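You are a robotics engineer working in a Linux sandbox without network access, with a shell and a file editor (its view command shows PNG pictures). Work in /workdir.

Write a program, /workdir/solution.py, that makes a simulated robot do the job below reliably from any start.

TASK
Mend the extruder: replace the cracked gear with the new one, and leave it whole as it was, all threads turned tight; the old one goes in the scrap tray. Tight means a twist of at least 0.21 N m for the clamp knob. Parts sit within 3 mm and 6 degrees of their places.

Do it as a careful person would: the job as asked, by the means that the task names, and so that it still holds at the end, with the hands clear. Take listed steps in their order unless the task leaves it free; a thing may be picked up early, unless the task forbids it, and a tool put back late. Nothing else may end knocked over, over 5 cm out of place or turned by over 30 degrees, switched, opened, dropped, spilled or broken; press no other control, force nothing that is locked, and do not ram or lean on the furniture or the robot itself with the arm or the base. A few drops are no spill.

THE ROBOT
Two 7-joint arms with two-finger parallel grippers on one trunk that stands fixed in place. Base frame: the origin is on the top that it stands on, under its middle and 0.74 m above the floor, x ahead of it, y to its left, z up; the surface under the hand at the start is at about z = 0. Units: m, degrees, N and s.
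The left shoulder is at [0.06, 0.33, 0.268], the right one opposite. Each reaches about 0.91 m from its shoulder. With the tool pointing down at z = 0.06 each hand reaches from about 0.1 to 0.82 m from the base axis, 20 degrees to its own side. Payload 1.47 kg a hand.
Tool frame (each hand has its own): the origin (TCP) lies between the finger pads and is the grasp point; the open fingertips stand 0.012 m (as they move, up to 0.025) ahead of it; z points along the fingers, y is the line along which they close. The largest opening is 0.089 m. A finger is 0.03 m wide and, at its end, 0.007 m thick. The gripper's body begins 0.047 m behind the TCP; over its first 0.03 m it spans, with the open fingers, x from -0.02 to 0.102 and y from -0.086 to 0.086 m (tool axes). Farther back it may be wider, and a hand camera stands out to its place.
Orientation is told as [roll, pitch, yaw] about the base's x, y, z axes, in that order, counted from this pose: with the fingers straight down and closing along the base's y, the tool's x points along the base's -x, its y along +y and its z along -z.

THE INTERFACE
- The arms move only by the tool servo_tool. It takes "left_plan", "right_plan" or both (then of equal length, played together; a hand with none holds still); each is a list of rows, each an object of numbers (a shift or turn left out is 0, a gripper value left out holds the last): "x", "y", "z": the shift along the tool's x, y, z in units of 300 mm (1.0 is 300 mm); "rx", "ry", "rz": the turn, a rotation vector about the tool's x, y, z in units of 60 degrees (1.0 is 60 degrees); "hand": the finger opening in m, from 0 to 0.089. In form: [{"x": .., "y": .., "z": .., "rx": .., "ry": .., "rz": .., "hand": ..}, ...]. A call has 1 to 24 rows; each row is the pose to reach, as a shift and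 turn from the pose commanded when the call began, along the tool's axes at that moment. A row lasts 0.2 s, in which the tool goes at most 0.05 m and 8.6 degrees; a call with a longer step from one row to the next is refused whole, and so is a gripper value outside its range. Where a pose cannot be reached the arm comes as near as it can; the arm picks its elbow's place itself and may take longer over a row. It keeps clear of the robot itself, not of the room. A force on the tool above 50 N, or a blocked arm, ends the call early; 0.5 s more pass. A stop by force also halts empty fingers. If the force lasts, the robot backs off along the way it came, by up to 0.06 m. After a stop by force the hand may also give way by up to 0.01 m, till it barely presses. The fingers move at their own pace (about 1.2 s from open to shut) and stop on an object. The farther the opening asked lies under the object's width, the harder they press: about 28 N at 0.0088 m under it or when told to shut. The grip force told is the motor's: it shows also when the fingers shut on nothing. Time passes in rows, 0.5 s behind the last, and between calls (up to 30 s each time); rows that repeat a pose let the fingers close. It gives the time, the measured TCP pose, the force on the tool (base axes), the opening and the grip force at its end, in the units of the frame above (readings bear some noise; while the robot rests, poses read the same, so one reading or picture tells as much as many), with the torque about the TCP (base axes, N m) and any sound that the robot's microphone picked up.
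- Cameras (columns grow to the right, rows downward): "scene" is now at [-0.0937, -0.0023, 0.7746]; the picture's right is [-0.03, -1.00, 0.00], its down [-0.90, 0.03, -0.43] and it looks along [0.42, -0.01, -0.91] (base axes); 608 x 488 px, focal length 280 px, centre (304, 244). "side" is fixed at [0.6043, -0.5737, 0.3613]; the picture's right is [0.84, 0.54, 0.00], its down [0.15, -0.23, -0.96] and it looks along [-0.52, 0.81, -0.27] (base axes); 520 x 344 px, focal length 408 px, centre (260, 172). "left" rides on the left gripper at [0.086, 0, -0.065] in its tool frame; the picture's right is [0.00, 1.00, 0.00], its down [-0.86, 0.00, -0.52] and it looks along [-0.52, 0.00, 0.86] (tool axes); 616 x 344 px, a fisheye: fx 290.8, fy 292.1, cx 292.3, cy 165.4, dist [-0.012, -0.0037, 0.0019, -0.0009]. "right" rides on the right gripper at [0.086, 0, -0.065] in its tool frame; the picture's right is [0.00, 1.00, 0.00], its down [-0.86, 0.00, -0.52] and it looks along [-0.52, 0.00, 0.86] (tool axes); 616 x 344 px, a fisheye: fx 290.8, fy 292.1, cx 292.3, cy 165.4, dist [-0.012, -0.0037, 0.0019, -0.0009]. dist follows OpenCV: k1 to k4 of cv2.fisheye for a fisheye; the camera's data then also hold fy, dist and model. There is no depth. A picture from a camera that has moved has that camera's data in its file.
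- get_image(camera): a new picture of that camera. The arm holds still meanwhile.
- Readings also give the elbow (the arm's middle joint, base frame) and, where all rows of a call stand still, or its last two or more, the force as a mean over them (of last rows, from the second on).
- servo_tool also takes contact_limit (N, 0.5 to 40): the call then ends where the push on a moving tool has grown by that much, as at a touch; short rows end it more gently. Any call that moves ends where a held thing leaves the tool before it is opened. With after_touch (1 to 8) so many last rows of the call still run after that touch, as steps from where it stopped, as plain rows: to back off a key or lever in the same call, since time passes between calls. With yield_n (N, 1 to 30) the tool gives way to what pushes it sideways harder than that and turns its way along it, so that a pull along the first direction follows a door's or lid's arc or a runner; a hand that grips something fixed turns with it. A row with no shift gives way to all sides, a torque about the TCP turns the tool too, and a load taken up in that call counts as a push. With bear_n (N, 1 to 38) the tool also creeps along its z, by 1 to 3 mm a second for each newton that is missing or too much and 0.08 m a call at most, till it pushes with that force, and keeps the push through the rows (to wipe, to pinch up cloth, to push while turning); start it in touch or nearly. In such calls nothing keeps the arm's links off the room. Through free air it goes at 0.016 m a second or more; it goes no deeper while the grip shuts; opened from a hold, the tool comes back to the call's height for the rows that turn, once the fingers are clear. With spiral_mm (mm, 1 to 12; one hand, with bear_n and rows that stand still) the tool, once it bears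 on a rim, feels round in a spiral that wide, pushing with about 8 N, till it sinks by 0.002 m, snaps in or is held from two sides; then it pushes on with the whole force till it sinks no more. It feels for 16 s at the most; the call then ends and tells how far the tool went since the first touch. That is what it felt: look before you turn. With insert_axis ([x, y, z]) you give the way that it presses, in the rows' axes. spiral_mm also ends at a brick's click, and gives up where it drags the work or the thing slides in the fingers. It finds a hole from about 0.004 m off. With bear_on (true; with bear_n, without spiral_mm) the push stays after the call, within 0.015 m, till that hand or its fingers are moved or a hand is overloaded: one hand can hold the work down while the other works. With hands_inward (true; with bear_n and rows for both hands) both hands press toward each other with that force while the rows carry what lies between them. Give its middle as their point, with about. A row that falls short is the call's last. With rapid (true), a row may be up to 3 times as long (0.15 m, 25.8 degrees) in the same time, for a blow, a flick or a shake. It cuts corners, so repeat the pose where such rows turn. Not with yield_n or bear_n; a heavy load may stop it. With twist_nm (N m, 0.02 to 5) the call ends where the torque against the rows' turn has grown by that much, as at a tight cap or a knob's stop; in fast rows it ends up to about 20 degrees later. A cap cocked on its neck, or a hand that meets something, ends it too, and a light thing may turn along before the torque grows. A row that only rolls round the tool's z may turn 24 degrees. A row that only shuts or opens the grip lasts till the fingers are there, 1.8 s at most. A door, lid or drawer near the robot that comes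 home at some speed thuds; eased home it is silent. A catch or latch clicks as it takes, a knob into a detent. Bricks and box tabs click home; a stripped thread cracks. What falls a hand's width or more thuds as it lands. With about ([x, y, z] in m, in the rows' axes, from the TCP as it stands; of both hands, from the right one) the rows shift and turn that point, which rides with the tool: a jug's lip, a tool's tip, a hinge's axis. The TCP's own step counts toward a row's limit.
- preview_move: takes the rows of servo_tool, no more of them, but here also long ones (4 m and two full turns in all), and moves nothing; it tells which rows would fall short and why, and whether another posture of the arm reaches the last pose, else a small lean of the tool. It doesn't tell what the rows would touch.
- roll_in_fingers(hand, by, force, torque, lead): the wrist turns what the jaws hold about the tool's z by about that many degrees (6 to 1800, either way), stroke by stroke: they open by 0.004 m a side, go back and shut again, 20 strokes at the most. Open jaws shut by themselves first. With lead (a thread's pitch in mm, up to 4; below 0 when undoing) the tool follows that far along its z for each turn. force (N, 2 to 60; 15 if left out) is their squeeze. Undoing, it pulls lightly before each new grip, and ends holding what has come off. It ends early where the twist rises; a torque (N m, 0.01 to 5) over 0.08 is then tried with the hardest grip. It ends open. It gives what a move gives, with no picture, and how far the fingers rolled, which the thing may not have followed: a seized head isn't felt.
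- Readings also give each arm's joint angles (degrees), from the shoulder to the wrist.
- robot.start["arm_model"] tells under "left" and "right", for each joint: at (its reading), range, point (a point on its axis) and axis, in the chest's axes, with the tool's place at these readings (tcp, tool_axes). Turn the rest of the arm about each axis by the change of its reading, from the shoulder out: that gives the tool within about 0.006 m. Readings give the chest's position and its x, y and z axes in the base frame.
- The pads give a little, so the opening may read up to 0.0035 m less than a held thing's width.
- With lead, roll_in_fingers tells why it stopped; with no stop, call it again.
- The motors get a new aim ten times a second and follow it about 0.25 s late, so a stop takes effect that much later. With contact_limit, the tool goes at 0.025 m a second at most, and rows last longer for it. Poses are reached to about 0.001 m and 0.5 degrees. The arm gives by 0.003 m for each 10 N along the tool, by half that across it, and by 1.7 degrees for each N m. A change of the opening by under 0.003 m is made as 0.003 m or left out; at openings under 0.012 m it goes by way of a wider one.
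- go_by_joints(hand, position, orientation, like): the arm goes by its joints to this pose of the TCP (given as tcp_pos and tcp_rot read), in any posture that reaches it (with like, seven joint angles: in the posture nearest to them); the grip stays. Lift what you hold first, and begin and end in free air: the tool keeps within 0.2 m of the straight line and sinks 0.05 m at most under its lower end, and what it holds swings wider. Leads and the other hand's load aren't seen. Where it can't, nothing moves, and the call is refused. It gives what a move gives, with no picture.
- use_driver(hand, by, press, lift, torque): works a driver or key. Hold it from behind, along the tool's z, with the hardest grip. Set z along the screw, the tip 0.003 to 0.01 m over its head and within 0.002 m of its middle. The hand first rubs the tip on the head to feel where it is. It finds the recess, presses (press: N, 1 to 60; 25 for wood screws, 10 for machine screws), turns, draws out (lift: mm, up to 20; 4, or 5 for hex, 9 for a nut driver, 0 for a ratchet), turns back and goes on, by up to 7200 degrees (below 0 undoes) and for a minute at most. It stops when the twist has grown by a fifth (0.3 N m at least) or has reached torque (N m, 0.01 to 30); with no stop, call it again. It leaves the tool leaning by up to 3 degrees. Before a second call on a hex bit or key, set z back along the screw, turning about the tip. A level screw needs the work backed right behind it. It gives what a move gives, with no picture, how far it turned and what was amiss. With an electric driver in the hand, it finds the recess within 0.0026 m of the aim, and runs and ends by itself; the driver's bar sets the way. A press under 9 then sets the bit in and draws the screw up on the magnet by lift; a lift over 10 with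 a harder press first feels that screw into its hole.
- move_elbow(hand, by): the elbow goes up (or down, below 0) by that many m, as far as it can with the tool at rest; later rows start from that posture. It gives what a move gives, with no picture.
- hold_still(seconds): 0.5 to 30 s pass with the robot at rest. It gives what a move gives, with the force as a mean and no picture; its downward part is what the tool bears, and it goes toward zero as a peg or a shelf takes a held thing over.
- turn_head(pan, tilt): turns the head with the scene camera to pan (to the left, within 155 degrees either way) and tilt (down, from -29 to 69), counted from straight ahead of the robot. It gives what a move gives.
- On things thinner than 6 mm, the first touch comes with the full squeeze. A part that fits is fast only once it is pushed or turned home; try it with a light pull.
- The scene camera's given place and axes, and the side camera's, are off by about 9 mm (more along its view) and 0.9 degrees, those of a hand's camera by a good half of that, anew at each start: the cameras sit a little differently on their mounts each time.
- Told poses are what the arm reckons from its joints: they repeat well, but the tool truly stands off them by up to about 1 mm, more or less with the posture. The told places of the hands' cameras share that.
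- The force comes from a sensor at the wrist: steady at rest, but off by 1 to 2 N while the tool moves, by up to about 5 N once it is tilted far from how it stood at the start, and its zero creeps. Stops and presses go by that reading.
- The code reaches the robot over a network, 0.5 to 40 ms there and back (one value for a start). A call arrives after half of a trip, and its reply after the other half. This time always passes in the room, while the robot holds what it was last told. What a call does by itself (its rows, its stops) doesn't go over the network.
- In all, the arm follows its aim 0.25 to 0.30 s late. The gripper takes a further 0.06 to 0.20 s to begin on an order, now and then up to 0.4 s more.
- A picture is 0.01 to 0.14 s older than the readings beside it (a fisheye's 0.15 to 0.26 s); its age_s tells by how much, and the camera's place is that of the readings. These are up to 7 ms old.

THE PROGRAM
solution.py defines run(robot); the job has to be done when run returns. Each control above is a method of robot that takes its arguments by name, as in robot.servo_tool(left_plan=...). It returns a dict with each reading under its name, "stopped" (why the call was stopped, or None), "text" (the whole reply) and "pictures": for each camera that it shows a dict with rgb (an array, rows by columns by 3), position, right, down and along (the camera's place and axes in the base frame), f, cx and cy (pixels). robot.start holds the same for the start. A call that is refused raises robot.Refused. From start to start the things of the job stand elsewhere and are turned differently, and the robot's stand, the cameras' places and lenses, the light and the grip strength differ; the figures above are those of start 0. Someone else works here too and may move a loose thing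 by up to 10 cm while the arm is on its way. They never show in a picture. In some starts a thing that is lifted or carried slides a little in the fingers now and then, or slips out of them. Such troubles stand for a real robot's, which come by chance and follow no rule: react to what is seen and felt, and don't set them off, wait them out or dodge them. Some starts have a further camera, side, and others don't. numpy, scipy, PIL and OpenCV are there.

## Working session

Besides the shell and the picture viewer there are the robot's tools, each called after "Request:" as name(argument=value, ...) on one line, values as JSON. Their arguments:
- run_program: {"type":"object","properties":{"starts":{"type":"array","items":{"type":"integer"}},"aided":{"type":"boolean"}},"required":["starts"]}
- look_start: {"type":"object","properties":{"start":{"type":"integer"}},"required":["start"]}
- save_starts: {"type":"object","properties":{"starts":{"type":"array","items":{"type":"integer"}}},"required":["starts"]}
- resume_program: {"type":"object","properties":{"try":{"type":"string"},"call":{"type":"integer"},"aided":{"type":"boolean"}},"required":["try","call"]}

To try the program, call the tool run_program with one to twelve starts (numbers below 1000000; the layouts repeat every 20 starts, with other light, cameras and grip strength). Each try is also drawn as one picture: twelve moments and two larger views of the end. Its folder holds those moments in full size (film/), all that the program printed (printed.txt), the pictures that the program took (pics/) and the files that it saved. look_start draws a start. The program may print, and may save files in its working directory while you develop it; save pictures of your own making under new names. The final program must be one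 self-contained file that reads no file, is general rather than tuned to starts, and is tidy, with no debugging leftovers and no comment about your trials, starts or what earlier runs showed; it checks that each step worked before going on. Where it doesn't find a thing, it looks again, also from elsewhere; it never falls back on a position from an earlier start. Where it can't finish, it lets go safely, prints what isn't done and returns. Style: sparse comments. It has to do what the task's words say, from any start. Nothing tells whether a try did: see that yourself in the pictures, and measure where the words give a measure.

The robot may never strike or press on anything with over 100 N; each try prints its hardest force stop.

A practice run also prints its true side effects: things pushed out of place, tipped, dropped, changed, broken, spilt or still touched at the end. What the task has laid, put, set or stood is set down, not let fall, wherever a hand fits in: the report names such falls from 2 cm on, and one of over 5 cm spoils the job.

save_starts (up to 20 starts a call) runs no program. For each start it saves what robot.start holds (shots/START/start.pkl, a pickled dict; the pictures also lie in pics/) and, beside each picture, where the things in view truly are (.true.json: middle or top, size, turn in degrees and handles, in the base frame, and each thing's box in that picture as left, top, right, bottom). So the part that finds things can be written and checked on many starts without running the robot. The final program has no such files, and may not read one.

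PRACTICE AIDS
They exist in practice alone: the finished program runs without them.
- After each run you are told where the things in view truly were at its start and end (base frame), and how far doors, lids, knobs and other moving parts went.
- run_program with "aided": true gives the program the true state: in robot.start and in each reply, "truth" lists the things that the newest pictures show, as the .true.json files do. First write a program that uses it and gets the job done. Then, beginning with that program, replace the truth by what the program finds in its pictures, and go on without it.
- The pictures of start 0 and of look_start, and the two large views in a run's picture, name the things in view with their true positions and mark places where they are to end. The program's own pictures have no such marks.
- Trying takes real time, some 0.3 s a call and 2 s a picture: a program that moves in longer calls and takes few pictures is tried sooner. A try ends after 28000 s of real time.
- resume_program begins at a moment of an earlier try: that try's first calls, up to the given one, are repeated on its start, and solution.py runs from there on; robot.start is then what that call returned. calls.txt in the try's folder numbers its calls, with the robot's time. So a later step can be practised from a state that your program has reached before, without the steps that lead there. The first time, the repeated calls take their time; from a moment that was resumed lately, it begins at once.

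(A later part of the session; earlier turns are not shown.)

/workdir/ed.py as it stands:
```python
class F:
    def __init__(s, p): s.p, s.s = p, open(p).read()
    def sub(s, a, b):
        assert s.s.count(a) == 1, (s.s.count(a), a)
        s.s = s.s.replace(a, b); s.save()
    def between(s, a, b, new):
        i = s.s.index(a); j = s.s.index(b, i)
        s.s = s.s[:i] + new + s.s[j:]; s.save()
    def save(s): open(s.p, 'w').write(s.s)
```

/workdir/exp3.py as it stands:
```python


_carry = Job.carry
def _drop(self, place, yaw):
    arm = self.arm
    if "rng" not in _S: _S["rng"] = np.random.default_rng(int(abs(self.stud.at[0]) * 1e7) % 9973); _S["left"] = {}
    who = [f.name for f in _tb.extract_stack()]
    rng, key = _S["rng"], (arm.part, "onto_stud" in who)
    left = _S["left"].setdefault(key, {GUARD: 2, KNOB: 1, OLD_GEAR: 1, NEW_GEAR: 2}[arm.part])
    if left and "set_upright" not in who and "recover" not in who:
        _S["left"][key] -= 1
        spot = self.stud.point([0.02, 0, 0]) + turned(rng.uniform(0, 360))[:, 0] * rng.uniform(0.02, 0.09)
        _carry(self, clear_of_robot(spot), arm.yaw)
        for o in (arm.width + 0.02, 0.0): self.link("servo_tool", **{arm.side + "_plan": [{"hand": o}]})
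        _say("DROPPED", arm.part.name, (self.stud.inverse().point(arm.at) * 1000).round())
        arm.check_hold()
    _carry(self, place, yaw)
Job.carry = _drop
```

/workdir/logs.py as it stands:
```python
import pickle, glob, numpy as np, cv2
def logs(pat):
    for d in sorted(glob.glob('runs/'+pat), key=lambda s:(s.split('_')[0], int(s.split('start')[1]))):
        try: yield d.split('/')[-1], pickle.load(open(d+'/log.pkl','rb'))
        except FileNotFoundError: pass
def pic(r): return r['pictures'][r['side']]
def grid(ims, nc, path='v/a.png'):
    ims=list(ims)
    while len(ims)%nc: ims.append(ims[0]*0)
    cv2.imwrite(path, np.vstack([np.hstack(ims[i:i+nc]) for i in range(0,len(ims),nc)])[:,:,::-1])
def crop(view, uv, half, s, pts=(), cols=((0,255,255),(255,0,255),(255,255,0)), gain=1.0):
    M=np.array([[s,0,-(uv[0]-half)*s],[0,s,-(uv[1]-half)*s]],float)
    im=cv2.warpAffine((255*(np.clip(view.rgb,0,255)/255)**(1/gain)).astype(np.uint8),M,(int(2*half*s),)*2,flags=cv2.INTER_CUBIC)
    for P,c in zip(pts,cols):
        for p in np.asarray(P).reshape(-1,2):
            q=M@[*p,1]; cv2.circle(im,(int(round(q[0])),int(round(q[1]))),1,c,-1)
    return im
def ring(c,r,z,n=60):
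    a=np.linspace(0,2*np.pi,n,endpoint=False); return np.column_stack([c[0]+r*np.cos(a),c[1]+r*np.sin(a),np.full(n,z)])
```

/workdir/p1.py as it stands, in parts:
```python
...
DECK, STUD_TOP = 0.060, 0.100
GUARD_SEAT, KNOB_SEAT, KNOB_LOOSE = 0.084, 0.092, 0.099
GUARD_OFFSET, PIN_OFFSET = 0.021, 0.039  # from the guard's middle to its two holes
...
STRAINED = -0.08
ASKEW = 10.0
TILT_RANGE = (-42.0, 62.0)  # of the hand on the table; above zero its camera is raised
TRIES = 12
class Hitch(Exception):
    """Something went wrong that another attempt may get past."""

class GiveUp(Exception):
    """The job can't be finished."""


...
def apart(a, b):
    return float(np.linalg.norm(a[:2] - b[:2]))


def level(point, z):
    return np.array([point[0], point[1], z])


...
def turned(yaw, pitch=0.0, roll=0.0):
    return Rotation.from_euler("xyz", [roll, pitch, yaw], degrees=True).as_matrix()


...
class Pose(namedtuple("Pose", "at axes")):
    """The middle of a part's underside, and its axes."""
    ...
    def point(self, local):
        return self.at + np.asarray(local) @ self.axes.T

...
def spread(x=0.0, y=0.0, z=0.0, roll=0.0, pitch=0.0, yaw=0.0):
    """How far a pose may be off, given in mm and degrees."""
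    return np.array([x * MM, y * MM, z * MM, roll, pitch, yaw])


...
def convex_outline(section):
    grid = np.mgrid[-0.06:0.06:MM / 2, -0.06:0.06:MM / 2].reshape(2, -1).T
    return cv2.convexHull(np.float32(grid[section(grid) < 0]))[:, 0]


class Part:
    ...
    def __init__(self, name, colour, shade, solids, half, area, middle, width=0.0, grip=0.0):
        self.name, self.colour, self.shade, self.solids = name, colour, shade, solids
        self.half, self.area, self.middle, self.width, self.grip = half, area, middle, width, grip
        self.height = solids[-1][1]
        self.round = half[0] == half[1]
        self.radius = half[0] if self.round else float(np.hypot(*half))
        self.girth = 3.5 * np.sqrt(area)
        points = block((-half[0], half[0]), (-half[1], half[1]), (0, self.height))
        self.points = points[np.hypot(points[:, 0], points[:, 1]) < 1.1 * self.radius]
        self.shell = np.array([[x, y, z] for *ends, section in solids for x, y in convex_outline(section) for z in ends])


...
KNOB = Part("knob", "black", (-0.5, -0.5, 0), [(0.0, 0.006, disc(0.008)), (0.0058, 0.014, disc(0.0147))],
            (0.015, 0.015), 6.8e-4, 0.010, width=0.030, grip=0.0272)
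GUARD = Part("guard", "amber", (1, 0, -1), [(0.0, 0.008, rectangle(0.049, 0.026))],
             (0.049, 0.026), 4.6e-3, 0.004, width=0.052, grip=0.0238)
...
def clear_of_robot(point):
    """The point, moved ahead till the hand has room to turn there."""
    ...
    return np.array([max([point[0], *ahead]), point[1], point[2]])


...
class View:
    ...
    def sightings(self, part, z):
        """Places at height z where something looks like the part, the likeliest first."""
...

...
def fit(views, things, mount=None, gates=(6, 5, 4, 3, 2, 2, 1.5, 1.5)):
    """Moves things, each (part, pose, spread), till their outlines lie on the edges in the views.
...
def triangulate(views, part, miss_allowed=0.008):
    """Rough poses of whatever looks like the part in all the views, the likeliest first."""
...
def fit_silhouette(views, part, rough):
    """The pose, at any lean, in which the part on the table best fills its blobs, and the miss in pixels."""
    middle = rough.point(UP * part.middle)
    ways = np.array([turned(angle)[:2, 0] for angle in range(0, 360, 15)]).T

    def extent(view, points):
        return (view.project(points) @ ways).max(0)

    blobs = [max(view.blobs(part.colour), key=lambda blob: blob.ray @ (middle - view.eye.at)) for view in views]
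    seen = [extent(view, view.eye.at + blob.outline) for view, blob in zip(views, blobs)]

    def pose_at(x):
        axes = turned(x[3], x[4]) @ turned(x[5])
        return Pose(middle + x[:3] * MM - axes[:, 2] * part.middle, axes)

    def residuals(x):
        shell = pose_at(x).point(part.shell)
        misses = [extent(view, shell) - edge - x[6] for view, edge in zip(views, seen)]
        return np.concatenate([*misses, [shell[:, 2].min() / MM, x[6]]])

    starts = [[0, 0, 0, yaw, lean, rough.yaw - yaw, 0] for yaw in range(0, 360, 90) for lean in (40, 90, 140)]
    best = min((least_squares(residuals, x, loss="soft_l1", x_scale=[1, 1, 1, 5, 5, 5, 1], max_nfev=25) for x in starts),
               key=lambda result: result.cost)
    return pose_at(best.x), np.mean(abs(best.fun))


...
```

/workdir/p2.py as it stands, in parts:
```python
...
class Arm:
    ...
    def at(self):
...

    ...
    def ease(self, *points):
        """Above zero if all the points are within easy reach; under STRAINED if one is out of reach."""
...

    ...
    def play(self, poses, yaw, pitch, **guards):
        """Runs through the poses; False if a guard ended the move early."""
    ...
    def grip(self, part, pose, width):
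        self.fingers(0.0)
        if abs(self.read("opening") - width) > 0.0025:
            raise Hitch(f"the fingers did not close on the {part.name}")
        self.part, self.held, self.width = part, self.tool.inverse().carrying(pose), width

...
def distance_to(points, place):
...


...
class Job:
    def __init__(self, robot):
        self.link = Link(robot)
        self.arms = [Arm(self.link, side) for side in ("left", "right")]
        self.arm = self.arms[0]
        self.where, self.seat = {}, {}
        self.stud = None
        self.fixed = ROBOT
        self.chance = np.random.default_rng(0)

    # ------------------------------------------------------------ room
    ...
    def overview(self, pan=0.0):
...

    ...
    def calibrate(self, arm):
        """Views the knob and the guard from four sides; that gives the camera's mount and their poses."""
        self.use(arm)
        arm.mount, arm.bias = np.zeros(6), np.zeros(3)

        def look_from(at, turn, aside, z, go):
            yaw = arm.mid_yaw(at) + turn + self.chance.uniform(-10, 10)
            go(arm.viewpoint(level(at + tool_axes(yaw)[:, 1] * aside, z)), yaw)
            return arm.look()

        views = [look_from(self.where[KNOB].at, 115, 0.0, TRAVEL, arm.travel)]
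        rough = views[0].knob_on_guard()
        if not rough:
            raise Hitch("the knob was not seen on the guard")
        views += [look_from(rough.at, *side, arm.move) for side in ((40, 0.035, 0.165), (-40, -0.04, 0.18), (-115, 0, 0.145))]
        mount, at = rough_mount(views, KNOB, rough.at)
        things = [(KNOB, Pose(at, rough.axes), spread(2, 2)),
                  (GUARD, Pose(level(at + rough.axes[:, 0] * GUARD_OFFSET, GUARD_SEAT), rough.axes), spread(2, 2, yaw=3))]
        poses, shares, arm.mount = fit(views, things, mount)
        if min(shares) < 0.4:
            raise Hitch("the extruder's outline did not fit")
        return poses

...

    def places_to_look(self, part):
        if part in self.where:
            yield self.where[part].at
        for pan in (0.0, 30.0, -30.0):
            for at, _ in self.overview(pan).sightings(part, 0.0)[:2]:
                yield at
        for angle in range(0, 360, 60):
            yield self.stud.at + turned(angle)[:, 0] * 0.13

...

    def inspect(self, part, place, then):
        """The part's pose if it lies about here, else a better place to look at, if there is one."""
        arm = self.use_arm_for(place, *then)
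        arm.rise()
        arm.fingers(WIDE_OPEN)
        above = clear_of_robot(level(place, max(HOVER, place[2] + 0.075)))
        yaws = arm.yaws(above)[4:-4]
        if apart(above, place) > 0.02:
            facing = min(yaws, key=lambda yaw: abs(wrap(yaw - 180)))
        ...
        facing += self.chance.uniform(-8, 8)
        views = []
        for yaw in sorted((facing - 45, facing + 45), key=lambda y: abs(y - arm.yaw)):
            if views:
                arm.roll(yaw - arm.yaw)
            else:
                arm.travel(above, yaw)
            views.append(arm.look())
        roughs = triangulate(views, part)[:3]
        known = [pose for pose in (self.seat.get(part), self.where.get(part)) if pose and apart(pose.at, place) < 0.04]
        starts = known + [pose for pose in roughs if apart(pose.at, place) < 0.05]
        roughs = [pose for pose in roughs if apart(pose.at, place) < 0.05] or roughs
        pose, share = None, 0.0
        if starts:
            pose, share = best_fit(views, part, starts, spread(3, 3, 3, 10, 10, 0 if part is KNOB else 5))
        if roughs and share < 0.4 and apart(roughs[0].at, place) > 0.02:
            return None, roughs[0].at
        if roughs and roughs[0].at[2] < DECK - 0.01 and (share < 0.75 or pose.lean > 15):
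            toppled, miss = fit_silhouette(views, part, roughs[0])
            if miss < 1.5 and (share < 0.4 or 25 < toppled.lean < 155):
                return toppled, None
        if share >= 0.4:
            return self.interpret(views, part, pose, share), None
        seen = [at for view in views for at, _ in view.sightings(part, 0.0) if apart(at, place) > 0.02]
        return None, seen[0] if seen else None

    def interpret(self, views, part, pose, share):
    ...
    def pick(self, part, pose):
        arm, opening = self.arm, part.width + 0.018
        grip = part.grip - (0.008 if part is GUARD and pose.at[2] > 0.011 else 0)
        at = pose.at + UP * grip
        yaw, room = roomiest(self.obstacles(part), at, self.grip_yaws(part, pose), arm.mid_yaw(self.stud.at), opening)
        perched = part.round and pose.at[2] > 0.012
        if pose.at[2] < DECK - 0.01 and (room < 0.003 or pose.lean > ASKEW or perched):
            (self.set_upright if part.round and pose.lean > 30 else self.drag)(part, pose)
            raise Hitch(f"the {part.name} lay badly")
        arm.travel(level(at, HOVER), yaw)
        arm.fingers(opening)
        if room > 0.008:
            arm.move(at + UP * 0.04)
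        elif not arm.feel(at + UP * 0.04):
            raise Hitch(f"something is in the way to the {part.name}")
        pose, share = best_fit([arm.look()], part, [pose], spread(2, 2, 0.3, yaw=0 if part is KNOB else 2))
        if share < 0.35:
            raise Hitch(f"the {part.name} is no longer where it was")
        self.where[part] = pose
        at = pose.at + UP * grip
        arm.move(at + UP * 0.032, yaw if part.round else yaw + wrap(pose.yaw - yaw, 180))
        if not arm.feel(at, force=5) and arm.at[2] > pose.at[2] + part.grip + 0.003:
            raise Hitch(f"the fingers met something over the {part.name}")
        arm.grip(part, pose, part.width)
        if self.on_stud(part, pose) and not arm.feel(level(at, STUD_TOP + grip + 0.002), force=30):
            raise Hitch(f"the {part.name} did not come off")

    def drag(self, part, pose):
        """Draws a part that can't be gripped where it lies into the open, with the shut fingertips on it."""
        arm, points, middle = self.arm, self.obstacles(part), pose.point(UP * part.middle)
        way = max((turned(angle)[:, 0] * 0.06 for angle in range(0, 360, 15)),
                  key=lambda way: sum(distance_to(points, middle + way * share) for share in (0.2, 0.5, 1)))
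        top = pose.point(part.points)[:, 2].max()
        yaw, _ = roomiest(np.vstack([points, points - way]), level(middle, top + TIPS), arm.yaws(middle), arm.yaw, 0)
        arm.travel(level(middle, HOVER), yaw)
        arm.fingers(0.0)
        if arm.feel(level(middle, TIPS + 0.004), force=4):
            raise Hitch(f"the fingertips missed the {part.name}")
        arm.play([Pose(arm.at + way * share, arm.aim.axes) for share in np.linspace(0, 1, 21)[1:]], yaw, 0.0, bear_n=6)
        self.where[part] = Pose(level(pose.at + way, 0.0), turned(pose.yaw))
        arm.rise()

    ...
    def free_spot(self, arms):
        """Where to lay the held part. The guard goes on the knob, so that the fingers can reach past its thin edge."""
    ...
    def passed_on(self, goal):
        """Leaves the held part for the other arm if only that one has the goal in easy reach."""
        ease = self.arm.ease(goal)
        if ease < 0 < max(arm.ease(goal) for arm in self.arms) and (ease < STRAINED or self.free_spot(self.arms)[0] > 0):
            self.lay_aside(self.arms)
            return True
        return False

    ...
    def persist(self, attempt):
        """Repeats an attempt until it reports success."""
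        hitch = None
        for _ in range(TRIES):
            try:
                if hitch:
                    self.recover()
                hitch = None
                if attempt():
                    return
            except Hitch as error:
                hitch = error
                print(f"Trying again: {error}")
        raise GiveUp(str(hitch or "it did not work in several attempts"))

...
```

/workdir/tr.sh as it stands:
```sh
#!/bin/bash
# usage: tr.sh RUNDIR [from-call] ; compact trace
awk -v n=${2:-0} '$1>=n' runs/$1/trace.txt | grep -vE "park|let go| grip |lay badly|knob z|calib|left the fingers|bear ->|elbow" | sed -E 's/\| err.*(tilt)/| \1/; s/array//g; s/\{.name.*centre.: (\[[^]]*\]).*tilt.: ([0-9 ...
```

```bash
cd /workdir; echo ==1; awk '$1>=180 && $1<=262' runs/037_start1/trace.txt | grep -vE "park|ELB" | cut -c1-230; echo ==9; awk '$1>=105 && $1<=175' runs/037_start9/trace.txt | grep -vE "park|ELB" | cut -c1-230
```

```text
==1
184 248.4 DROPPED cracked gear [  6. -18. 155.]
184 248.4 HITCH the cracked gear left the fingers ['g', 'passed_on', 'lay_aside', '_drop', 'check_hold']
195 259.3 inspect left 0.04 ('MISS', 'cracked gear', array([ 0.288, -0.127,  0.   ]), array([ 0.34011906, -0.12670117,  0.01537277]), {'name': 'cracked gear', 'centre': [0.339, -0.125, 0.012], 'size': [0.051, 0.051, 0.023], 'yaw':
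203 267.1 inspect left 0.58 cracked gear at [ 340.3 -125.1   23.8] yaw -0.8 lean 180.0 | err [ 1.3 -0.1  0.4] yaw -0.8 tilt 178
212 279.9 inspect right 0.77 scrap tray at [280.5  80.2   0. ] yaw 89.8 lean 0.0 | err [ 0.5  0.2 -0. ] yaw 179.8 tilt 0
220 294.2 HITCH the fingers did not close on the cracked gear ['g', 'set_upright', 'grip_rim', 'g', 'grip']
231 308.6 inspect left sil0.62 cracked gear at [ 340.2 -126.    22.8] yaw -0.6 lean 177.4 | err [ 0.6  0.7 -0.6] yaw 0.4 tilt 178
241 323.6 inspect right 0.79 scrap tray at [280.4  79.8   0. ] yaw 89.8 lean 0.0 | err [ 0.4 -0.2  0. ] yaw 179.8 tilt 0
249 336.9 HITCH the fingers did not close on the cracked gear ['g', 'set_upright', 'grip_rim', 'g', 'grip']
260 351.3 inspect left sil0.70 cracked gear at [ 339.7 -126.8   22. ] yaw -0.5 lean 176.4 | err [ 0.3  0.8 -1.4] yaw 0.5 tilt 178
==9
113 159.8 DROPPED knob [ 25.  22. 146.]
113 159.8 HITCH the knob left the fingers ['<lambda>', 'take_off', 'lay_aside', '_drop', 'check_hold']
124 171.0 inspect left 0.15 ('MISS', 'knob', array([ 0.299, -0.007,  0.   ]), array([ 0.34589274, -0.01420454,  0.0217341 ]), {'name': 'clamp knob', 'centre': [0.389, -0.134, 0.015], 'size': [0.03, 0.03, 0.014], 'yaw': -15.0, 'til
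132 178.1 inspect left 0.22 ('MISS', 'knob', array([ 0.346, -0.014,  0.022]), array([0.68274046, 0.01600736, 0.        ]), {'name': 'clamp knob', 'centre': [0.389, -0.134, 0.015], 'size': [0.03, 0.03, 0.014], 'yaw': -15.0, 'tilt':
138 184.7 STOP servo_tool stopped in row 4 (left hand): the force on the tool passed its limit at 76 N (the readings are from after the stop); the commanded pose is now the mea
138 184.7 HITCH stopped in row 4 (left hand): the force on the tool passed its limit at 76 N (the readings are from after the stop); the commanded pose is now the measured one ['inspect', '_r', 'roll', 'g', 'play']
147 194.0 inspect left 0.19 ('MISS', 'knob', array([ 0.299, -0.007,  0.   ]), array([ 0.34646137, -0.01522086,  0.02580864]), {'name': 'clamp knob', 'centre': [0.389, -0.134, 0.015], 'size': [0.03, 0.03, 0.014], 'yaw': -15.0, 'til
155 200.7 inspect left 0.19 ('MISS', 'knob', array([ 0.346, -0.015,  0.026]), array([ 0.38893167, -0.13759074,  0.        ]), {'name': 'clamp knob', 'centre': [0.389, -0.134, 0.015], 'size': [0.03, 0.03, 0.014], 'yaw': -15.0, 'til
163 207.6 inspect left sil1.60 ('MISS', 'knob', array([ 0.389, -0.138,  0.   ]), array([ 0.64285189, -0.36138979,  0.        ]), {'name': 'clamp knob', 'centre': [0.389, -0.134, 0.015], 'size': [0.03, 0.03, 0.014], 'yaw': -15.0, '
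175 222.8 inspect right sil1.60 ('MISS', 'knob', array([ 0.072, -0.525,  0.   ]), array([ 0.43261363, -0.43684324,  0.        ]), {'name': 'clamp knob', 'centre': [0.389, -0.134, 0.015], 'size': [0.03, 0.03, 0.014], 'yaw': -15.0, 
```

```bash
cd /workdir && echo ==6; grep -E "STOP|DRAG|UPRIGHT|DROPPED|PASSED|HITCH" runs/037_start6/trace.txt | grep -v "lay badly" | cut -c1-210; grep -E "ELB" runs/037_start6/trace.txt | cut -c1-170 | awk 'NR%4==1' | head -20
```

```text
==6
113 161.6 DROPPED knob [ 37. -48. 145.]
113 161.6 HITCH the knob left the fingers ['<lambda>', 'take_off', 'lay_aside', '_drop', 'check_hold']
156 210.5 DROPPED guard [ 72.  21. 134.]
156 210.5 HITCH the guard left the fingers ['<lambda>', 'take_off', 'lay_aside', '_drop', 'check_hold']
199 261.2 DROPPED cracked gear [  8.  46. 155.]
199 261.2 HITCH the cracked gear left the fingers ['g', 'passed_on', 'lay_aside', '_drop', 'check_hold']
228 311.8 DRAG cracked gear [161. -84.  23.] -> [ 145. -142.    0.]
228 311.8 UPRIGHT cracked gear lean 180 pitch 0 [ 146. -141.  189.] [77.9, -58.5, -10.8, 166.0, -9.7, 72.2, -102.8]
272 386.5 UPRIGHT cracked gear lean 180 pitch 62 [419. -18.  73.] [27.8, 38.2, 17.5, 151.3, 3.6, -70.3, -11.6]
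352 485.8 DROPPED new gear [ 17. -40. 154.]
352 485.8 HITCH the new gear left the fingers ['<lambda>', 'put_on', 'onto_stud', '_drop', 'check_hold']
378 515.9 DROPPED new gear [ 87.  34. 154.]
378 515.9 HITCH the new gear left the fingers ['<lambda>', 'put_on', 'onto_stud', '_drop', 'check_hold']
405 557.2 DROPPED new gear [ 73.  34. 156.]
405 557.2 HITCH the new gear left the fingers ['g', 'passed_on', 'lay_aside', '_drop', 'check_hold']
436 610.4 DRAG new gear [ 67. 189.   0.] -> [ 25. 146.   0.]
462 644.5 DROPPED new gear [ 51. -30. 154.]
462 644.5 HITCH the new gear left the fingers ['g', 'passed_on', 'lay_aside', '_drop', 'check_hold']
504 710.5 UPRIGHT new gear lean 180 pitch 62 [419. -17.  70.] [47.0, 37.6, -2.9, 151.1, -0.1, -70.7, 1.9]
537 767.3 UPRIGHT new gear lean 180 pitch 62 [419. -17.  72.] [55.1, 37.6, -11.6, 151.3, -1.9, -70.4, 7.6]
567 810.3 STOP servo_tool stopped in row 6 (left hand): it sank and bears again, or is held from two sides; the commanded pose is now the measured one
593 852.5 STOP servo_tool stopped in row 6 (left hand): the force on the tool passed its limit at 50 N (the readings are from after the stop); the commanded pose is now the mea
594 853.8 DRAG guard [126. -43.   0.] -> [ 110. -101.    0.]
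621 899.4 DRAG guard [125. -52.   0.] -> [ 109. -110.    0.]
647 933.5 DROPPED guard [ 35.  41. 142.]
647 933.5 HITCH the guard left the fingers ['<lambda>', 'put_on', 'onto_stud', '_drop', 'check_hold']
677 987.3 DRAG guard [152.  29.   0.] -> [122.  81.   0.]
703 1019.5 DROPPED guard [  1. -25. 142.]
703 1019.5 HITCH the guard left the fingers ['g', 'passed_on', 'lay_aside', '_drop', 'check_hold']
725 1050.7 STOP servo_tool stopped in row 3 (left hand): the held thing left the tool; the commanded pose is now the measured one
725 1050.7 HITCH the guard left the fingers ['rise', 'move', 'g', 'play', 'check_hold']
796 1157.5 UPRIGHT knob lean 176 pitch 62 [416. -14.  65.] [40.5, 38.5, 3.3, 151.3, -0.2, -71.6, -2.2]
822 1189.9 DROPPED knob [-61. -20. 145.]
822 1189.9 HITCH the knob left the fingers ['fasten', 'put_on', 'onto_stud', '_drop', 'check_hold']
931 1312.3 STOP go_by_joints stopped (left hand): the arm was blocked; the commanded pose is now the measured one
931 1312.3 HITCH stopped (left hand): the arm was blocked; the commanded pose is now the measured one ['locate', 'g', 'inspect', 'travel', 'swing']
  6  10.8 ELB right [0.0301, -0.376, 0.561] [0.2404, -0.0306, 0.1896] ['find_extruder', 'measure_extruder', 'g', 'calibrate', 'look_from', 'travel']
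221 289.8 ELB right [0.003, -0.4709, 0.5241] [0.1599, -0.0846, 0.1898] ['pick', 'g', 'set_upright', 'g', 'drag', 'travel']
225 303.2 ELB right [0.038, -0.3861, 0.5599] [0.1598, -0.0844, 0.065] ['set_upright', 'g', 'drag', 'feel', 'move', 'g']
230 314.2 ELB right [0.0223, -0.5491, 0.466] [0.1447, -0.1419, 0.187] ['_run_code', '<module>', 'run', 'run', 'persist', 'recover']
408 560.6 ELB right [0.0311, -0.3828, 0.559] [0.1841, -0.0092, 0.1906] ['use', 'g', 'park', 'rise', 'move', 'g']
703 1019.5 ELB right [0.0308, -0.4041, 0.5551] [0.2436, -0.0815, 0.1413] ['persist', '<lambda>', 'put_on', 'g', 'passed_on', 'lay_aside']
845 1217.3 ELB right [-0.118, -0.1848, 0.457] [0.2093, -0.4588, 0.1898] ['fasten', 'put_on', 'locate', 'g', 'inspect', 'travel']
849 1220.8 ELB right [-0.0421, -0.1149, 0.4459] [0.2095, -0.4582, 0.1597] ['locate', 'g', 'inspect', '_r', 'roll', 'g']
931 1312.3 ELB left [0.0611, 0.3969, 0.5579] [0.4062, 0.2936, 0.4532] ['fasten', 'put_on', 'locate', 'g', 'inspect', 'travel']
```

```bash
cd /workdir && sed -n 212,224p runs/037_start1/calls.txt; cat > t.py <<'E'
from logs import *
for n,L in logs('037_start1'):
    ims=[]
    for e in L:
        if e['call'] in (200,203,228,231):
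            ims.append(e['pic']['rgb']); print(e['call'],[ (o['name'],o['centre'],o['tilt']) for o in e['truth'] if 'stepper' not in o['name']])
    grid(ims,2)
E
python3 t.py; awk '$1>=212 && $1<=222' runs/037_start1/trace.txt | cut -c1-200
```

```text
212 279.9 s get_image
213 281.8 s servo_tool
214 284.0 s go_by_joints
215 284.8 s servo_tool
216 285.9 s servo_tool
217 287.0 s servo_tool
218 287.8 s servo_tool
219 292.3 s servo_tool
220 294.2 s servo_tool
221 295.7 s hold_still
222 296.8 s servo_tool
223 298.1 s servo_tool
224 301.4 s go_by_joints
212 279.9 inspect right 0.77 scrap tray at [280.5  80.2   0. ] yaw 89.8 lean 0.0 | err [ 0.5  0.2 -0. ] yaw 179.8 tilt 0
220 294.2 HITCH the fingers did not close on the cracked gear ['g', 'set_upright', 'grip_rim', 'g', 'grip']Traceback (most recent call last):
  File "/workdir/t.py", line 6, in <module>
    ims.append(e['pic']['rgb']); print(e['call'],[ (o['name'],o['centre'],o['tilt']) for o in e['truth'] if 'stepper' not in o['name']])
                                                              ~^^^^^^^^^^
KeyError: 'centre'
```

View /workdir/v/a.png

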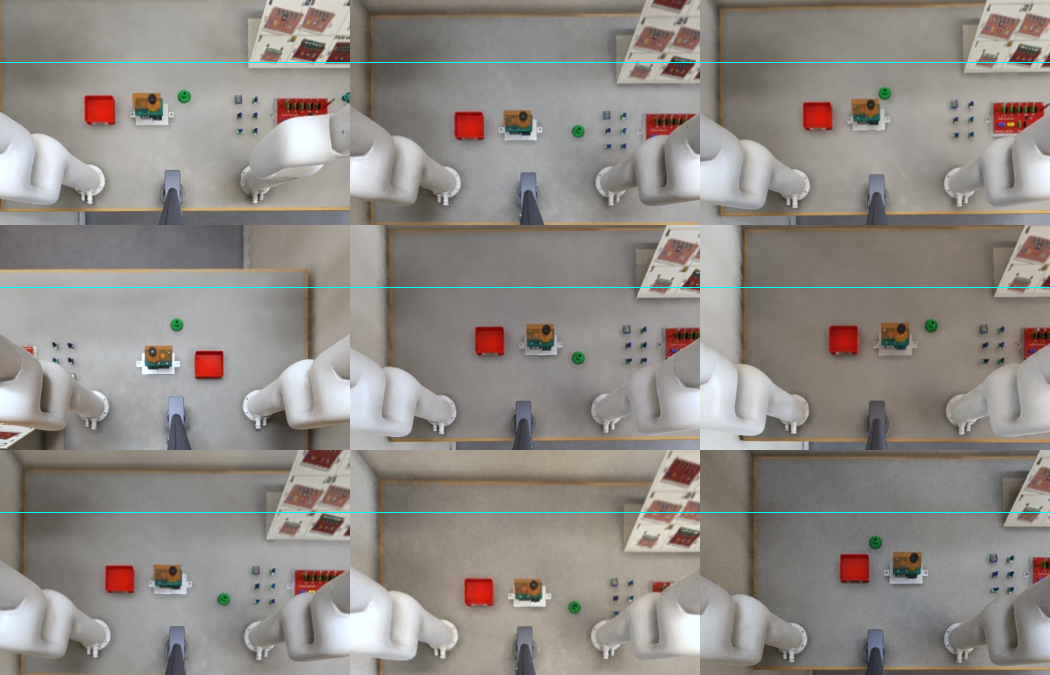

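```bash
cd /workdir && cat > t.py <<'E'
from logs import *
for n,L in logs('037_start1'):
    ims=[]
    for e in L:
        if e['call'] in (200,203,228,231):
            ims.append(e['pic']['rgb']); print(e['call'],[(o['name'],o.get('centre'),o.get('tilt')) for o in e['truth'] if 'stepper' not in o['name']])
    grid(ims,2)
E
python3 t.py
```

```text
200 [('new gear', [0.277, -0.291, 0.012], 0), ('gear guard', [0.185, -0.093, 0.004], 0), ('clamp knob', [0.362, -0.14, 0.007], 0), ('cracked gear', [0.339, -0.125, 0.012], 178), ('scrap', None, None), ('scrap tray', [0.28, 0.08, 0.014], 0), ('wireless module', [0.325, -0.46, 0.007], 0)]
203 [('new gear', [0.277, -0.291, 0.012], 0), ('gear guard', [0.185, -0.093, 0.004], 0), ('clamp knob', [0.362, -0.14, 0.007], 0), ('cracked gear', [0.339, -0.125, 0.012], 178), ('scrap', None, None), ('scrap tray', [0.28, 0.08, 0.014], 0), ('wireless module', [0.325, -0.46, 0.007], 0)]
228 [('new gear', [0.277, -0.291, 0.012], 0), ('gear guard', [0.185, -0.093, 0.004], 0), ('clamp knob', [0.363, -0.139, 0.007], 0), ('cracked gear', [0.34, -0.127, 0.012], 178), ('scrap', None, None), ('scrap tray', [0.28, 0.08, 0.014], 0), ('wireless module', [0.325, -0.46, 0.007], 0)]
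231 [('new gear', [0.277, -0.291, 0.012], 0), ('gear guard', [0.185, -0.093, 0.004], 0), ('clamp knob', [0.363, -0.139, 0.007], 0), ('cracked gear', [0.34, -0.127, 0.012], 178), ('scrap', None, None), ('scrap tray', [0.28, 0.08, 0.014], 0), ('wireless module', [0.325, -0.46, 0.007], 0)]
```

View /workdir/v/a.png

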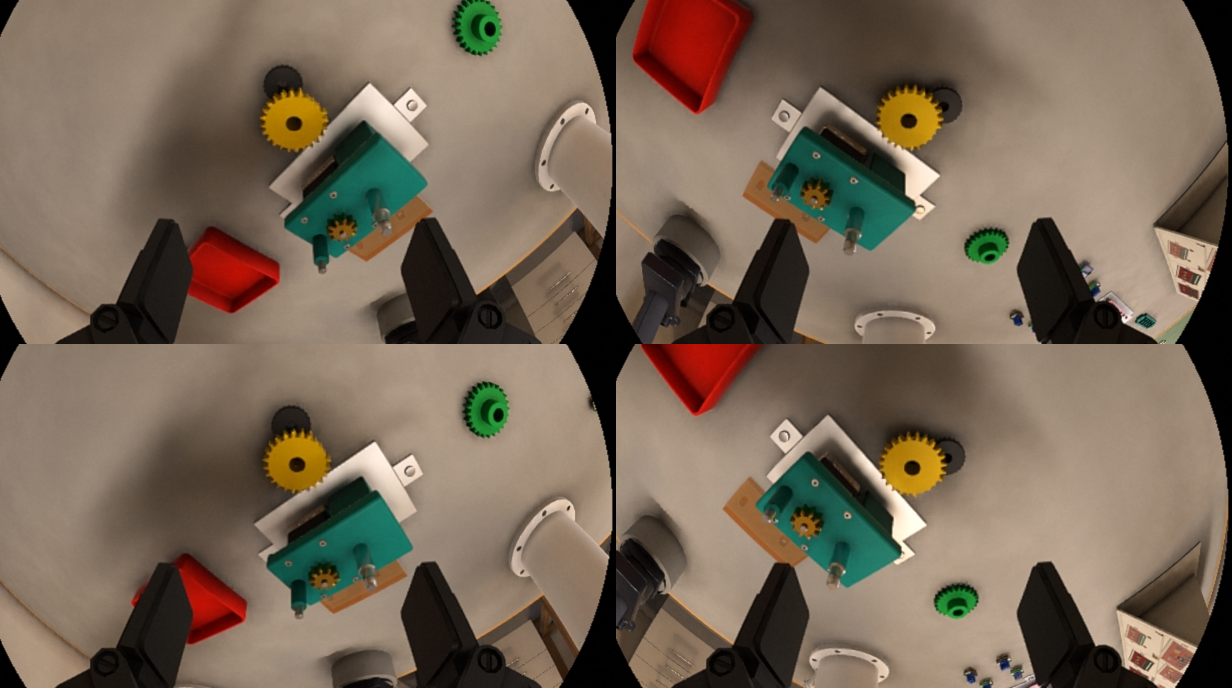

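```bash
cd /workdir && cat > t.py <<'E'
from ed import F
a=F('p1.py'); b=F('p2.py')
a.sub('''class GiveUp(Exception):''','''class Missed(Hitch):
    """The fingers did not get hold of a part."""


class GiveUp(Exception):''')
a.sub('ASKEW = 10.0\n','WORK_RADIUS = 0.32  # about the stud; the hands keep within it, away from the walls\nASKEW = 10.0\n')
a.sub('''        self.shell = np.array([[x, y, z] for *ends, section in solids for x, y in convex_outline(section) for z in ends])
''','''        self.shell = np.array([[*xy, z] for *ends, section in solids for xy in convex_outline(section) for z in ends])
''')
a.sub('''    best = min((least_squares(residuals, x, loss="soft_l1", x_scale=[1, 1, 1, 5, 5, 5, 1], max_nfev=25) for x in starts),
               key=lambda result: result.cost)
''','''    fits = [least_squares(residuals, x, loss="soft_l1", x_scale=[1, 1, 1, 5, 5, 5, 1], max_nfev=25) for x in starts]
    best = min(fits, key=lambda result: result.cost)
''')
b.sub('raise Hitch(f"the fingers did not close on the {part.name}")','raise Missed(f"the fingers did not close on the {part.name}")')
b.sub('raise Hitch(f"something is in the way to the {part.name}")','raise Missed(f"something is in the way to the {part.name}")')
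b.sub('raise Hitch(f"the fingers met something over the {part.name}")','raise Missed(f"the fingers met something over the {part.name}")')
b.sub('''        self.chance = np.random.default_rng(0)
''','''        self.misses = 0
        self.jitter = np.random.default_rng(0)
''')
b.s=b.s.replace('self.chance.','self.jitter.'); b.save()
b.sub('''        views += [look_from(rough.at, *side, arm.move) for side in ((40, 0.035, 0.165), (-40, -0.04, 0.18), (-115, 0, 0.145))]
''','''        for side in ((40, 0.035, 0.165), (-40, -0.04, 0.18), (-115, 0.0, 0.145)):
            views.append(look_from(rough.at, *side, arm.move))
''')
b.sub('''        things = [(KNOB, Pose(at, rough.axes), spread(2, 2)),
                  (GUARD, Pose(level(at + rough.axes[:, 0] * GUARD_OFFSET, GUARD_SEAT), rough.axes), spread(2, 2, yaw=3))]
        poses, shares, arm.mount = fit(views, things, mount)
''','''        knob = Pose(at, rough.axes)
        guard = Pose(level(knob.point([GUARD_OFFSET, 0, 0]), GUARD_SEAT), rough.axes)
        things = [(KNOB, knob, spread(2, 2)), (GUARD, guard, spread(2, 2, yaw=3))]
        poses, shares, arm.mount = fit(views, things, mount)
''')
b.between('    def places_to_look(','    def inspect(','''    def in_bounds(self, place):
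        reachable = max(arm.ease(clear_of_robot(place)) for arm in self.arms) > STRAINED
        return reachable and apart(place, self.stud.at) < WORK_RADIUS

    def sighted(self, views, part):
        return [at for view in views for at, _ in view.sightings(part, 0.0) if self.in_bounds(at)]

    def places_to_look(self, part):
        if part in self.where:
            yield self.where[part].at
        for pan in (0.0, 30.0, -30.0):
            yield from self.sighted([self.overview(pan)], part)[:2]
        for angle in range(0, 360, 60):
            yield self.stud.at + turned(angle)[:, 0] * 0.13

    def locate(self, part, *then):
        """Measures a part's pose from two sides; the arm is chosen to reach the further places too."""
        for place in self.places_to_look(part):
            for _ in range(3):
                if place is None or not self.in_bounds(place):
                    break
                pose, place = self.inspect(part, place, then)
                if pose:
                    self.where[part] = pose
                    return pose
        raise GiveUp(f"the {part.name} was not found")

''')
b.sub('''        roughs = triangulate(views, part)[:3]
''','''        roughs = [pose for pose in triangulate(views, part) if self.in_bounds(pose.at)][:3]
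''')
b.sub('if miss < 1.5 and (share','if miss < 2.0 and (share')
b.sub('''        seen = [at for view in views for at, _ in view.sightings(part, 0.0) if apart(at, place) > 0.02]
        return None, seen[0] if seen else None
''','''        return None, next((at for at in self.sighted(views, part) if apart(at, place) > 0.02), None)
''')
b.sub('''        perched = part.round and pose.at[2] > 0.012
        if pose.at[2] < DECK - 0.01 and (room < 0.003 or pose.lean > ASKEW or perched):
            (self.set_upright if part.round and pose.lean > 30 else self.drag)(part, pose)
''','''        perched, elusive = part.round and pose.at[2] > 0.012, self.misses > 1
        if pose.at[2] < DECK - 0.01 and (room < 0.003 or pose.lean > ASKEW or perched or elusive):
            (self.set_upright if part.round and pose.lean > 30 and not elusive else self.drag)(part, pose)
''')
b.sub('''        way = max((turned(angle)[:, 0] * 0.06 for angle in range(0, 360, 15)),
                  key=lambda way: sum(distance_to(points, middle + way * share) for share in (0.2, 0.5, 1)))
''','''
        def openness(way):
            room = sum(distance_to(points, middle + way * share) for share in (0.2, 0.5, 1))
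            return room - apart(middle + way, clear_of_robot(middle + way)) - (not self.in_bounds(middle + way))

        way = max((turned(angle)[:, 0] * 0.06 for angle in range(0, 360, 15)), key=openness)
''')
b.sub('''        arm.play([Pose(arm.at + way * share, arm.aim.axes) for share in np.linspace(0, 1, 21)[1:]], yaw, 0.0, bear_n=6)
''','''        poses = [Pose(arm.at + way * share, arm.aim.axes) for share in np.linspace(0, 1, 21)[1:]]
        arm.play(poses, yaw, 0.0, bear_n=6, contact_limit=20)
''')
b.sub('''        ease = self.arm.ease(goal)
        if ease < 0 < max(arm.ease(goal) for arm in self.arms) and (ease < STRAINED or self.free_spot(self.arms)[0] > 0):
''','''        ease, best = self.arm.ease(goal), max(arm.ease(goal) for arm in self.arms)
        if ease < 0 < best and (ease < STRAINED or self.free_spot(self.arms)[0] > 0):
''')
b.sub('''        for _ in range(TRIES):
            try:
''','''        for _ in range(TRIES):
            self.misses = self.misses + 1 if isinstance(hitch, Missed) else 0
            try:
''')
E
python3 t.py && awk 'length>120{print FILENAME": "FNR": "length}' p1.py p2.py; grep -n "def drag" -A22 p2.py; cat p1.py p2.py dbg.py exp3.py > solution.py && python3 -c "import solution" && rm -f trace.txt
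```

```text
437:    def drag(self, part, pose):
438-        """Draws a part that can't be gripped where it lies into the open, with the shut fingertips on it."""
439-        arm, points, middle = self.arm, self.obstacles(part), pose.point(UP * part.middle)
440-
441-        def openness(way):
442-            room = sum(distance_to(points, middle + way * share) for share in (0.2, 0.5, 1))
443-            return room - apart(middle + way, clear_of_robot(middle + way)) - (not self.in_bounds(middle + way))
444-
445-        way = max((turned(angle)[:, 0] * 0.06 for angle in range(0, 360, 15)), key=openness)
446-        top = pose.point(part.points)[:, 2].max()
447-        yaw, _ = roomiest(np.vstack([points, points - way]), level(middle, top + TIPS), arm.yaws(middle), arm.yaw, 0)
448-        arm.travel(level(middle, HOVER), yaw)
449-        arm.fingers(0.0)
450-        if arm.feel(level(middle, TIPS + 0.004), force=4):
451-            raise Hitch(f"the fingertips missed the {part.name}")
452-        poses = [Pose(arm.at + way * share, arm.aim.axes) for share in np.linspace(0, 1, 21)[1:]]
453-        arm.play(poses, yaw, 0.0, bear_n=6, contact_limit=20)
454-        self.where[part] = Pose(level(pose.at + way, 0.0), turned(pose.yaw))
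455-        arm.rise()
456-
457-    def set_upright(self, part, pose):
458-        """Takes an overturned part to an open place, and grips it there with the hand tilted one way to lay it down
459-        with the hand tilted the other way."""
```

Request:
run_program(starts=[1,9,11,15], aided=true)

```text
start 1: the program ran to its end; ended at 439 s after 354 calls; force stops 0; side effects: none; picture: runs/038_start1/film.png
truly, at the start (base frame, m): new gear middle [0.277, -0.291, 0.012], turned -83.0 degrees; gear guard middle [0.27, -0.111, 0.088], turned -90.0 degrees; clamp knob middle [0.27, -0.132, 0.099], turned -90.0 degrees; cracked gear middle [0.27, -0.132, 0.072], turned -82.0 degrees; scrap top [0.28, 0.08, 0.004], turned -90.0 degrees; wireless module middle [0.325, -0.46, 0.007], turned -84.0 degrees; scrap tray middle [0.28, 0.08, 0.014], turned -90.0 degrees; stepper driver middle [0.32, -0.525, 0.012], turned -78.0 degrees; stepper driver middle [0.26, -0.465, 0.012], turned 90.0 degrees; stepper driver middle [0.26, -0.525, 0.012], turned -98.0 degrees; stepper driver middle [0.2, -0.465, 0.012], turned 0.0 degrees; leaflet middle [0.549, -0.71, 0.133], turned -90.0 degrees; stepper driver middle [0.2, -0.525, 0.012], turned -90.0 degrees
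truly, at the end (base frame, m): new gear middle [0.016, -0.149, 0.012], turned -76.0 degrees; gear guard middle [0.152, -0.204, 0.004], turned -129.0 degrees; clamp knob middle [0.739, -0.172, 0.008], turned -54.0 degrees; cracked gear middle [0.281, 0.081, 0.016], turned -178.0 degrees; scrap top [0.28, 0.08, 0.004], turned -90.0 degrees; scrap tray middle [0.28, 0.08, 0.014], turned -90.0 degrees; stepper driver middle [0.2, -0.465, 0.012], turned 0.0 degrees; stepper driver middle [0.26, -0.465, 0.012], turned 90.0 degrees; wireless module middle [0.325, -0.46, 0.007], turned -84.0 degrees; stepper driver middle [0.2, -0.525, 0.012], turned -90.0 degrees; stepper driver middle [0.26, -0.525, 0.012], turned -98.0 degrees; stepper driver middle [0.32, -0.525, 0.012], turned -78.0 degrees
Trying again: the knob left the fingers
Trying again: the guard left the fingers
Trying again: the cracked gear left the fingers
Trying again: the new gear left the fingers
Trying again: a pose was out of reach
Trying again: a pose was out of reach
Trying again: a pose was out of reach
Trying again: a pose was out of reach
Trying again: a pose was out of reach
Trying again: a pose was out of reach
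Trying again: a pose was out of reach
Trying again: a pose was out of reach
Trying again: a pose was out of reach
Trying again: a pose was out of reach
Trying again: a pose was out of reach
Stopped: a pose was out of reach. Not done: fit the new gear; put the guard back; screw the knob on tight.
The hand is not clear yet: a pose was out of reach
The hand is not clear yet: a pose was out of reach
The hand is not clear yet: a pose was out of reach

start 9: the program ran to its end; ended at 953 s after 720 calls; force stops 0; side effects: none; picture: runs/038_start9/film.png
truly, at the start (base frame, m): new gear middle [0.179, -0.073, 0.012], turned 66.0 degrees; gear guard middle [0.32, -0.011, 0.088], turned -90.0 degrees; clamp knob middle [0.32, -0.032, 0.099], turned -90.0 degrees; cracked gear middle [0.32, -0.032, 0.072], turned -82.0 degrees; scrap top [0.33, 0.18, 0.004], turned -90.0 degrees; scrap tray middle [0.33, 0.18, 0.014], turned -90.0 degrees; wireless module middle [0.375, -0.36, 0.007], turned -84.0 degrees; stepper driver middle [0.31, -0.365, 0.012], turned 90.0 degrees; stepper driver middle [0.25, -0.365, 0.012], turned 0.0 degrees; stepper driver middle [0.37, -0.425, 0.012], turned -78.0 degrees; stepper driver middle [0.31, -0.425, 0.012], turned -98.0 degrees; stepper driver middle [0.25, -0.425, 0.012], turned -90.0 degrees
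truly, at the end (base frame, m): new gear middle [0.32, -0.032, 0.072], turned 8.0 degrees; gear guard middle [0.321, -0.011, 0.088], turned -90.0 degrees; clamp knob middle [0.32, -0.032, 0.099], turned -95.0 degrees; cracked gear middle [0.332, 0.18, 0.016], turned -136.0 degrees; scrap top [0.33, 0.18, 0.004], turned -90.0 degrees; scrap tray middle [0.33, 0.18, 0.014], turned -90.0 degrees; stepper driver middle [0.31, -0.365, 0.012], turned 90.0 degrees; wireless module middle [0.375, -0.36, 0.007], turned -84.0 degrees; stepper driver middle [0.25, -0.365, 0.012], turned 0.0 degrees; stepper driver middle [0.31, -0.425, 0.012], turned -98.0 degrees; stepper driver middle [0.37, -0.425, 0.012], turned -78.0 degrees; stepper driver middle [0.25, -0.425, 0.012], turned -90.0 degrees
Trying again: the knob left the fingers
Trying again: the guard left the fingers
Trying again: the cracked gear left the fingers
Trying again: the new gear left the fingers
Trying again: the new gear left the fingers
Trying again: the new gear lay badly
Trying again: the new gear lay badly
Trying again: the new gear is no longer where it was
Trying again: the guard lay badly
Trying again: the guard left the fingers
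Trying again: the guard left the fingers
Trying again: the knob left the fingers
The extruder is mended.

start 11: the program ran to its end; ended at 354 s after 300 calls; force stops 0; side effects: none; picture: runs/038_start11/film.png
truly, at the start (base frame, m): new gear middle [0.318, -0.102, 0.012], turned 43.0 degrees; gear guard middle [0.32, 0.089, 0.088], turned -90.0 degrees; clamp knob middle [0.32, 0.068, 0.099], turned -90.0 degrees; cracked gear middle [0.32, 0.068, 0.072], turned -82.0 degrees; scrap top [0.33, 0.28, 0.004], turned -90.0 degrees; scrap tray middle [0.33, 0.28, 0.014], turned -90.0 degrees; wireless module middle [0.375, -0.26, 0.007], turned -84.0 degrees; stepper driver middle [0.31, -0.265, 0.012], turned 90.0 degrees
truly, at the end (base frame, m): new gear middle [0.318, -0.102, 0.012], turned 43.0 degrees; gear guard middle [0.32, 0.089, 0.088], turned -90.0 degrees; clamp knob middle [0.594, 0.471, 0.015], turned -113.0 degrees; cracked gear middle [0.32, 0.068, 0.072], turned -82.0 degrees; scrap top [0.33, 0.28, 0.004], turned -90.0 degrees; scrap tray middle [0.33, 0.28, 0.014], turned -90.0 degrees
Trying again: the knob left the fingers
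Stopped: the knob was not found. Not done: take the knob off; take the guard off; put the cracked gear in the scrap tray; fit the new gear; put the guard back; screw the knob on tight.

start 15: the program ran to its end; ended at 358 s after 304 calls; force stops 0; side effects: ex nut on the floor; picture: runs/038_start15/film.png
truly, at the start (base frame, m): new gear middle [0.39, 0.06, 0.012], turned 98.0 degrees; gear guard middle [0.27, -0.011, 0.088], turned -90.0 degrees; clamp knob middle [0.27, -0.032, 0.099], turned -90.0 degrees; cracked gear middle [0.27, -0.032, 0.072], turned -82.0 degrees; scrap top [0.28, 0.18, 0.004], turned -90.0 degrees; scrap tray middle [0.28, 0.18, 0.014], turned -90.0 degrees; wireless module middle [0.325, -0.36, 0.007], turned -84.0 degrees
truly, at the end (base frame, m): new gear middle [0.39, 0.06, 0.012], turned 98.0 degrees; gear guard middle [0.27, -0.011, 0.088], turned -90.0 degrees; clamp knob middle [-0.076, -0.772, -0.733], turned -104.0 degrees; cracked gear middle [0.27, -0.032, 0.072], turned -82.0 degrees; scrap top [0.28, 0.18, 0.004], turned -90.0 degrees; scrap tray middle [0.28, 0.18, 0.014], turned -90.0 degrees
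Trying again: the knob left the fingers
Stopped: the knob was not found. Not done: take the knob off; take the guard off; put the cracked gear in the scrap tray; fit the new gear; put the guard back; screw the knob on tight.
```

```bash
cd /workdir && awk '$1>=285' runs/038_start1/trace.txt | grep -vE "park" | cut -c1-220 | head -34; grep -E "STOP|DRAG" runs/038_start9/trace.txt | cut -c1-200; ./tr.sh 038_start9 | grep -A3 DRAG
```

```text
293 370.2 inspect left 0.93 new gear at [ 278.1 -291.1    0. ] yaw 6.2 lean 0.0 | err [ 1.1 -0.1 -0.6] yaw -0.8 tilt 0
303 384.5 grip 0.0227 27.7 [ 0.3  0.1 36. ] yaw 119 1.1 new gear at [ 277.1 -291.    -0.1] yaw 6.6 lean 0.0 | err [ 0.1  0.  -0.7] yaw -0.4 tilt 0
308 390.7 DROPPED new gear [-14.  35. 154.]
308 390.7 HITCH the new gear left the fingers ['<lambda>', 'put_on', 'onto_stud', '_drop', 'check_hold']
319 401.3 inspect left 0.05 ('MISS', 'new gear', array([ 0.236, -0.146,  0.   ]), array([ 0.01536272, -0.14834508,  0.00048541]), {'name': 'new gear', 'centre': [0.016, -0.149, 0.012], 'size': [0.051, 0.051, 0.023], 'yaw
327 408.3 inspect left 0.64 new gear at [  15.  -148.9    0. ] yaw -0.5 lean 0.0 | err [-1.   0.1 -0.6] yaw 0.5 tilt 0
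328 409.5 HITCH a pose was out of reach ['travel', 'rise', 'move', 'g', 'play']
330 411.8 HITCH a pose was out of reach ['inspect', 'rise', 'move', 'g', 'play']
332 414.0 HITCH a pose was out of reach ['inspect', 'rise', 'move', 'g', 'play']
334 416.3 HITCH a pose was out of reach ['inspect', 'rise', 'move', 'g', 'play']
336 418.5 HITCH a pose was out of reach ['inspect', 'rise', 'move', 'g', 'play']
338 420.8 HITCH a pose was out of reach ['inspect', 'rise', 'move', 'g', 'play']
340 423.0 HITCH a pose was out of reach ['inspect', 'rise', 'move', 'g', 'play']
342 425.3 HITCH a pose was out of reach ['inspect', 'rise', 'move', 'g', 'play']
344 427.5 HITCH a pose was out of reach ['inspect', 'rise', 'move', 'g', 'play']
346 429.8 HITCH a pose was out of reach ['inspect', 'rise', 'move', 'g', 'play']
348 432.0 HITCH a pose was out of reach ['inspect', 'rise', 'move', 'g', 'play']
350 434.3 HITCH a pose was out of reach ['run', 'rise', 'move', 'g', 'play']
352 436.5 HITCH a pose was out of reach ['run', 'rise', 'move', 'g', 'play']
354 438.8 HITCH a pose was out of reach ['run', 'rise', 'move', 'g', 'play']
354 438.8 elbow out 0.336 0.369 back -0.0459
343 449.2 DRAG new gear [373.  -9.  25.] -> [389. -67.   0.]
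369 487.8 DRAG new gear [372. -15.  26.] -> [402. -67.   0.]
452 602.9 DRAG guard [430. -20.   0.] -> [490. -20.   0.]
343 DRAG new gear [373. -9. 25.] -> [389. -67. 0.]
343 UPRIGHT new gear lean 116 pitch 0 [384. -66. 190.] [45.6, 10.0, 5.4, 111.0, -1.1, 59.0, -26.0]
353 inspect left 0.0 ('MISS', 'new gear', ([ 0.389, -0.067, 0. ]), ([ 0.366, -0.013, 0.018]), [0.363, -0.012, 0.021] tilt 119
361 inspect left sil0.71 new gear at [372.3 -15.3 26.4] yaw -169.6 lean 115.8 | tilt 119
369 DRAG new gear [372. -15. 26.] -> [402. -67. 0.]
369 UPRIGHT new gear lean 116 pitch 0 [399. -66. 190.] [46.7, 11.6, 3.0, 109.2, -0.8, 59.2, -18.1]
379 inspect left 0.6 new gear at [389.6 -45. 4.3] yaw -5.4 lean 0.0 | tilt 11
387 HITCH the new gear is no longer where it was ['run', 'persist', '<lambda>', 'put_on', 'pick']
--
452 DRAG guard [430. -20. 0.] -> [490. -20. 0.]
462 inspect left 1.72 guard at [489.2 -20.7 0. ] yaw 97.1 lean 0.0 | tilt 180
477 DROPPED guard [-35. 30. 142.]
488 inspect left 0.02 ('MISS', 'guard', ([ 0.291, -0.067, 0. ]), ([ 0.173, -0.075 , 0. ]), [0.171, -0.074, 0.004] tilt 0
```

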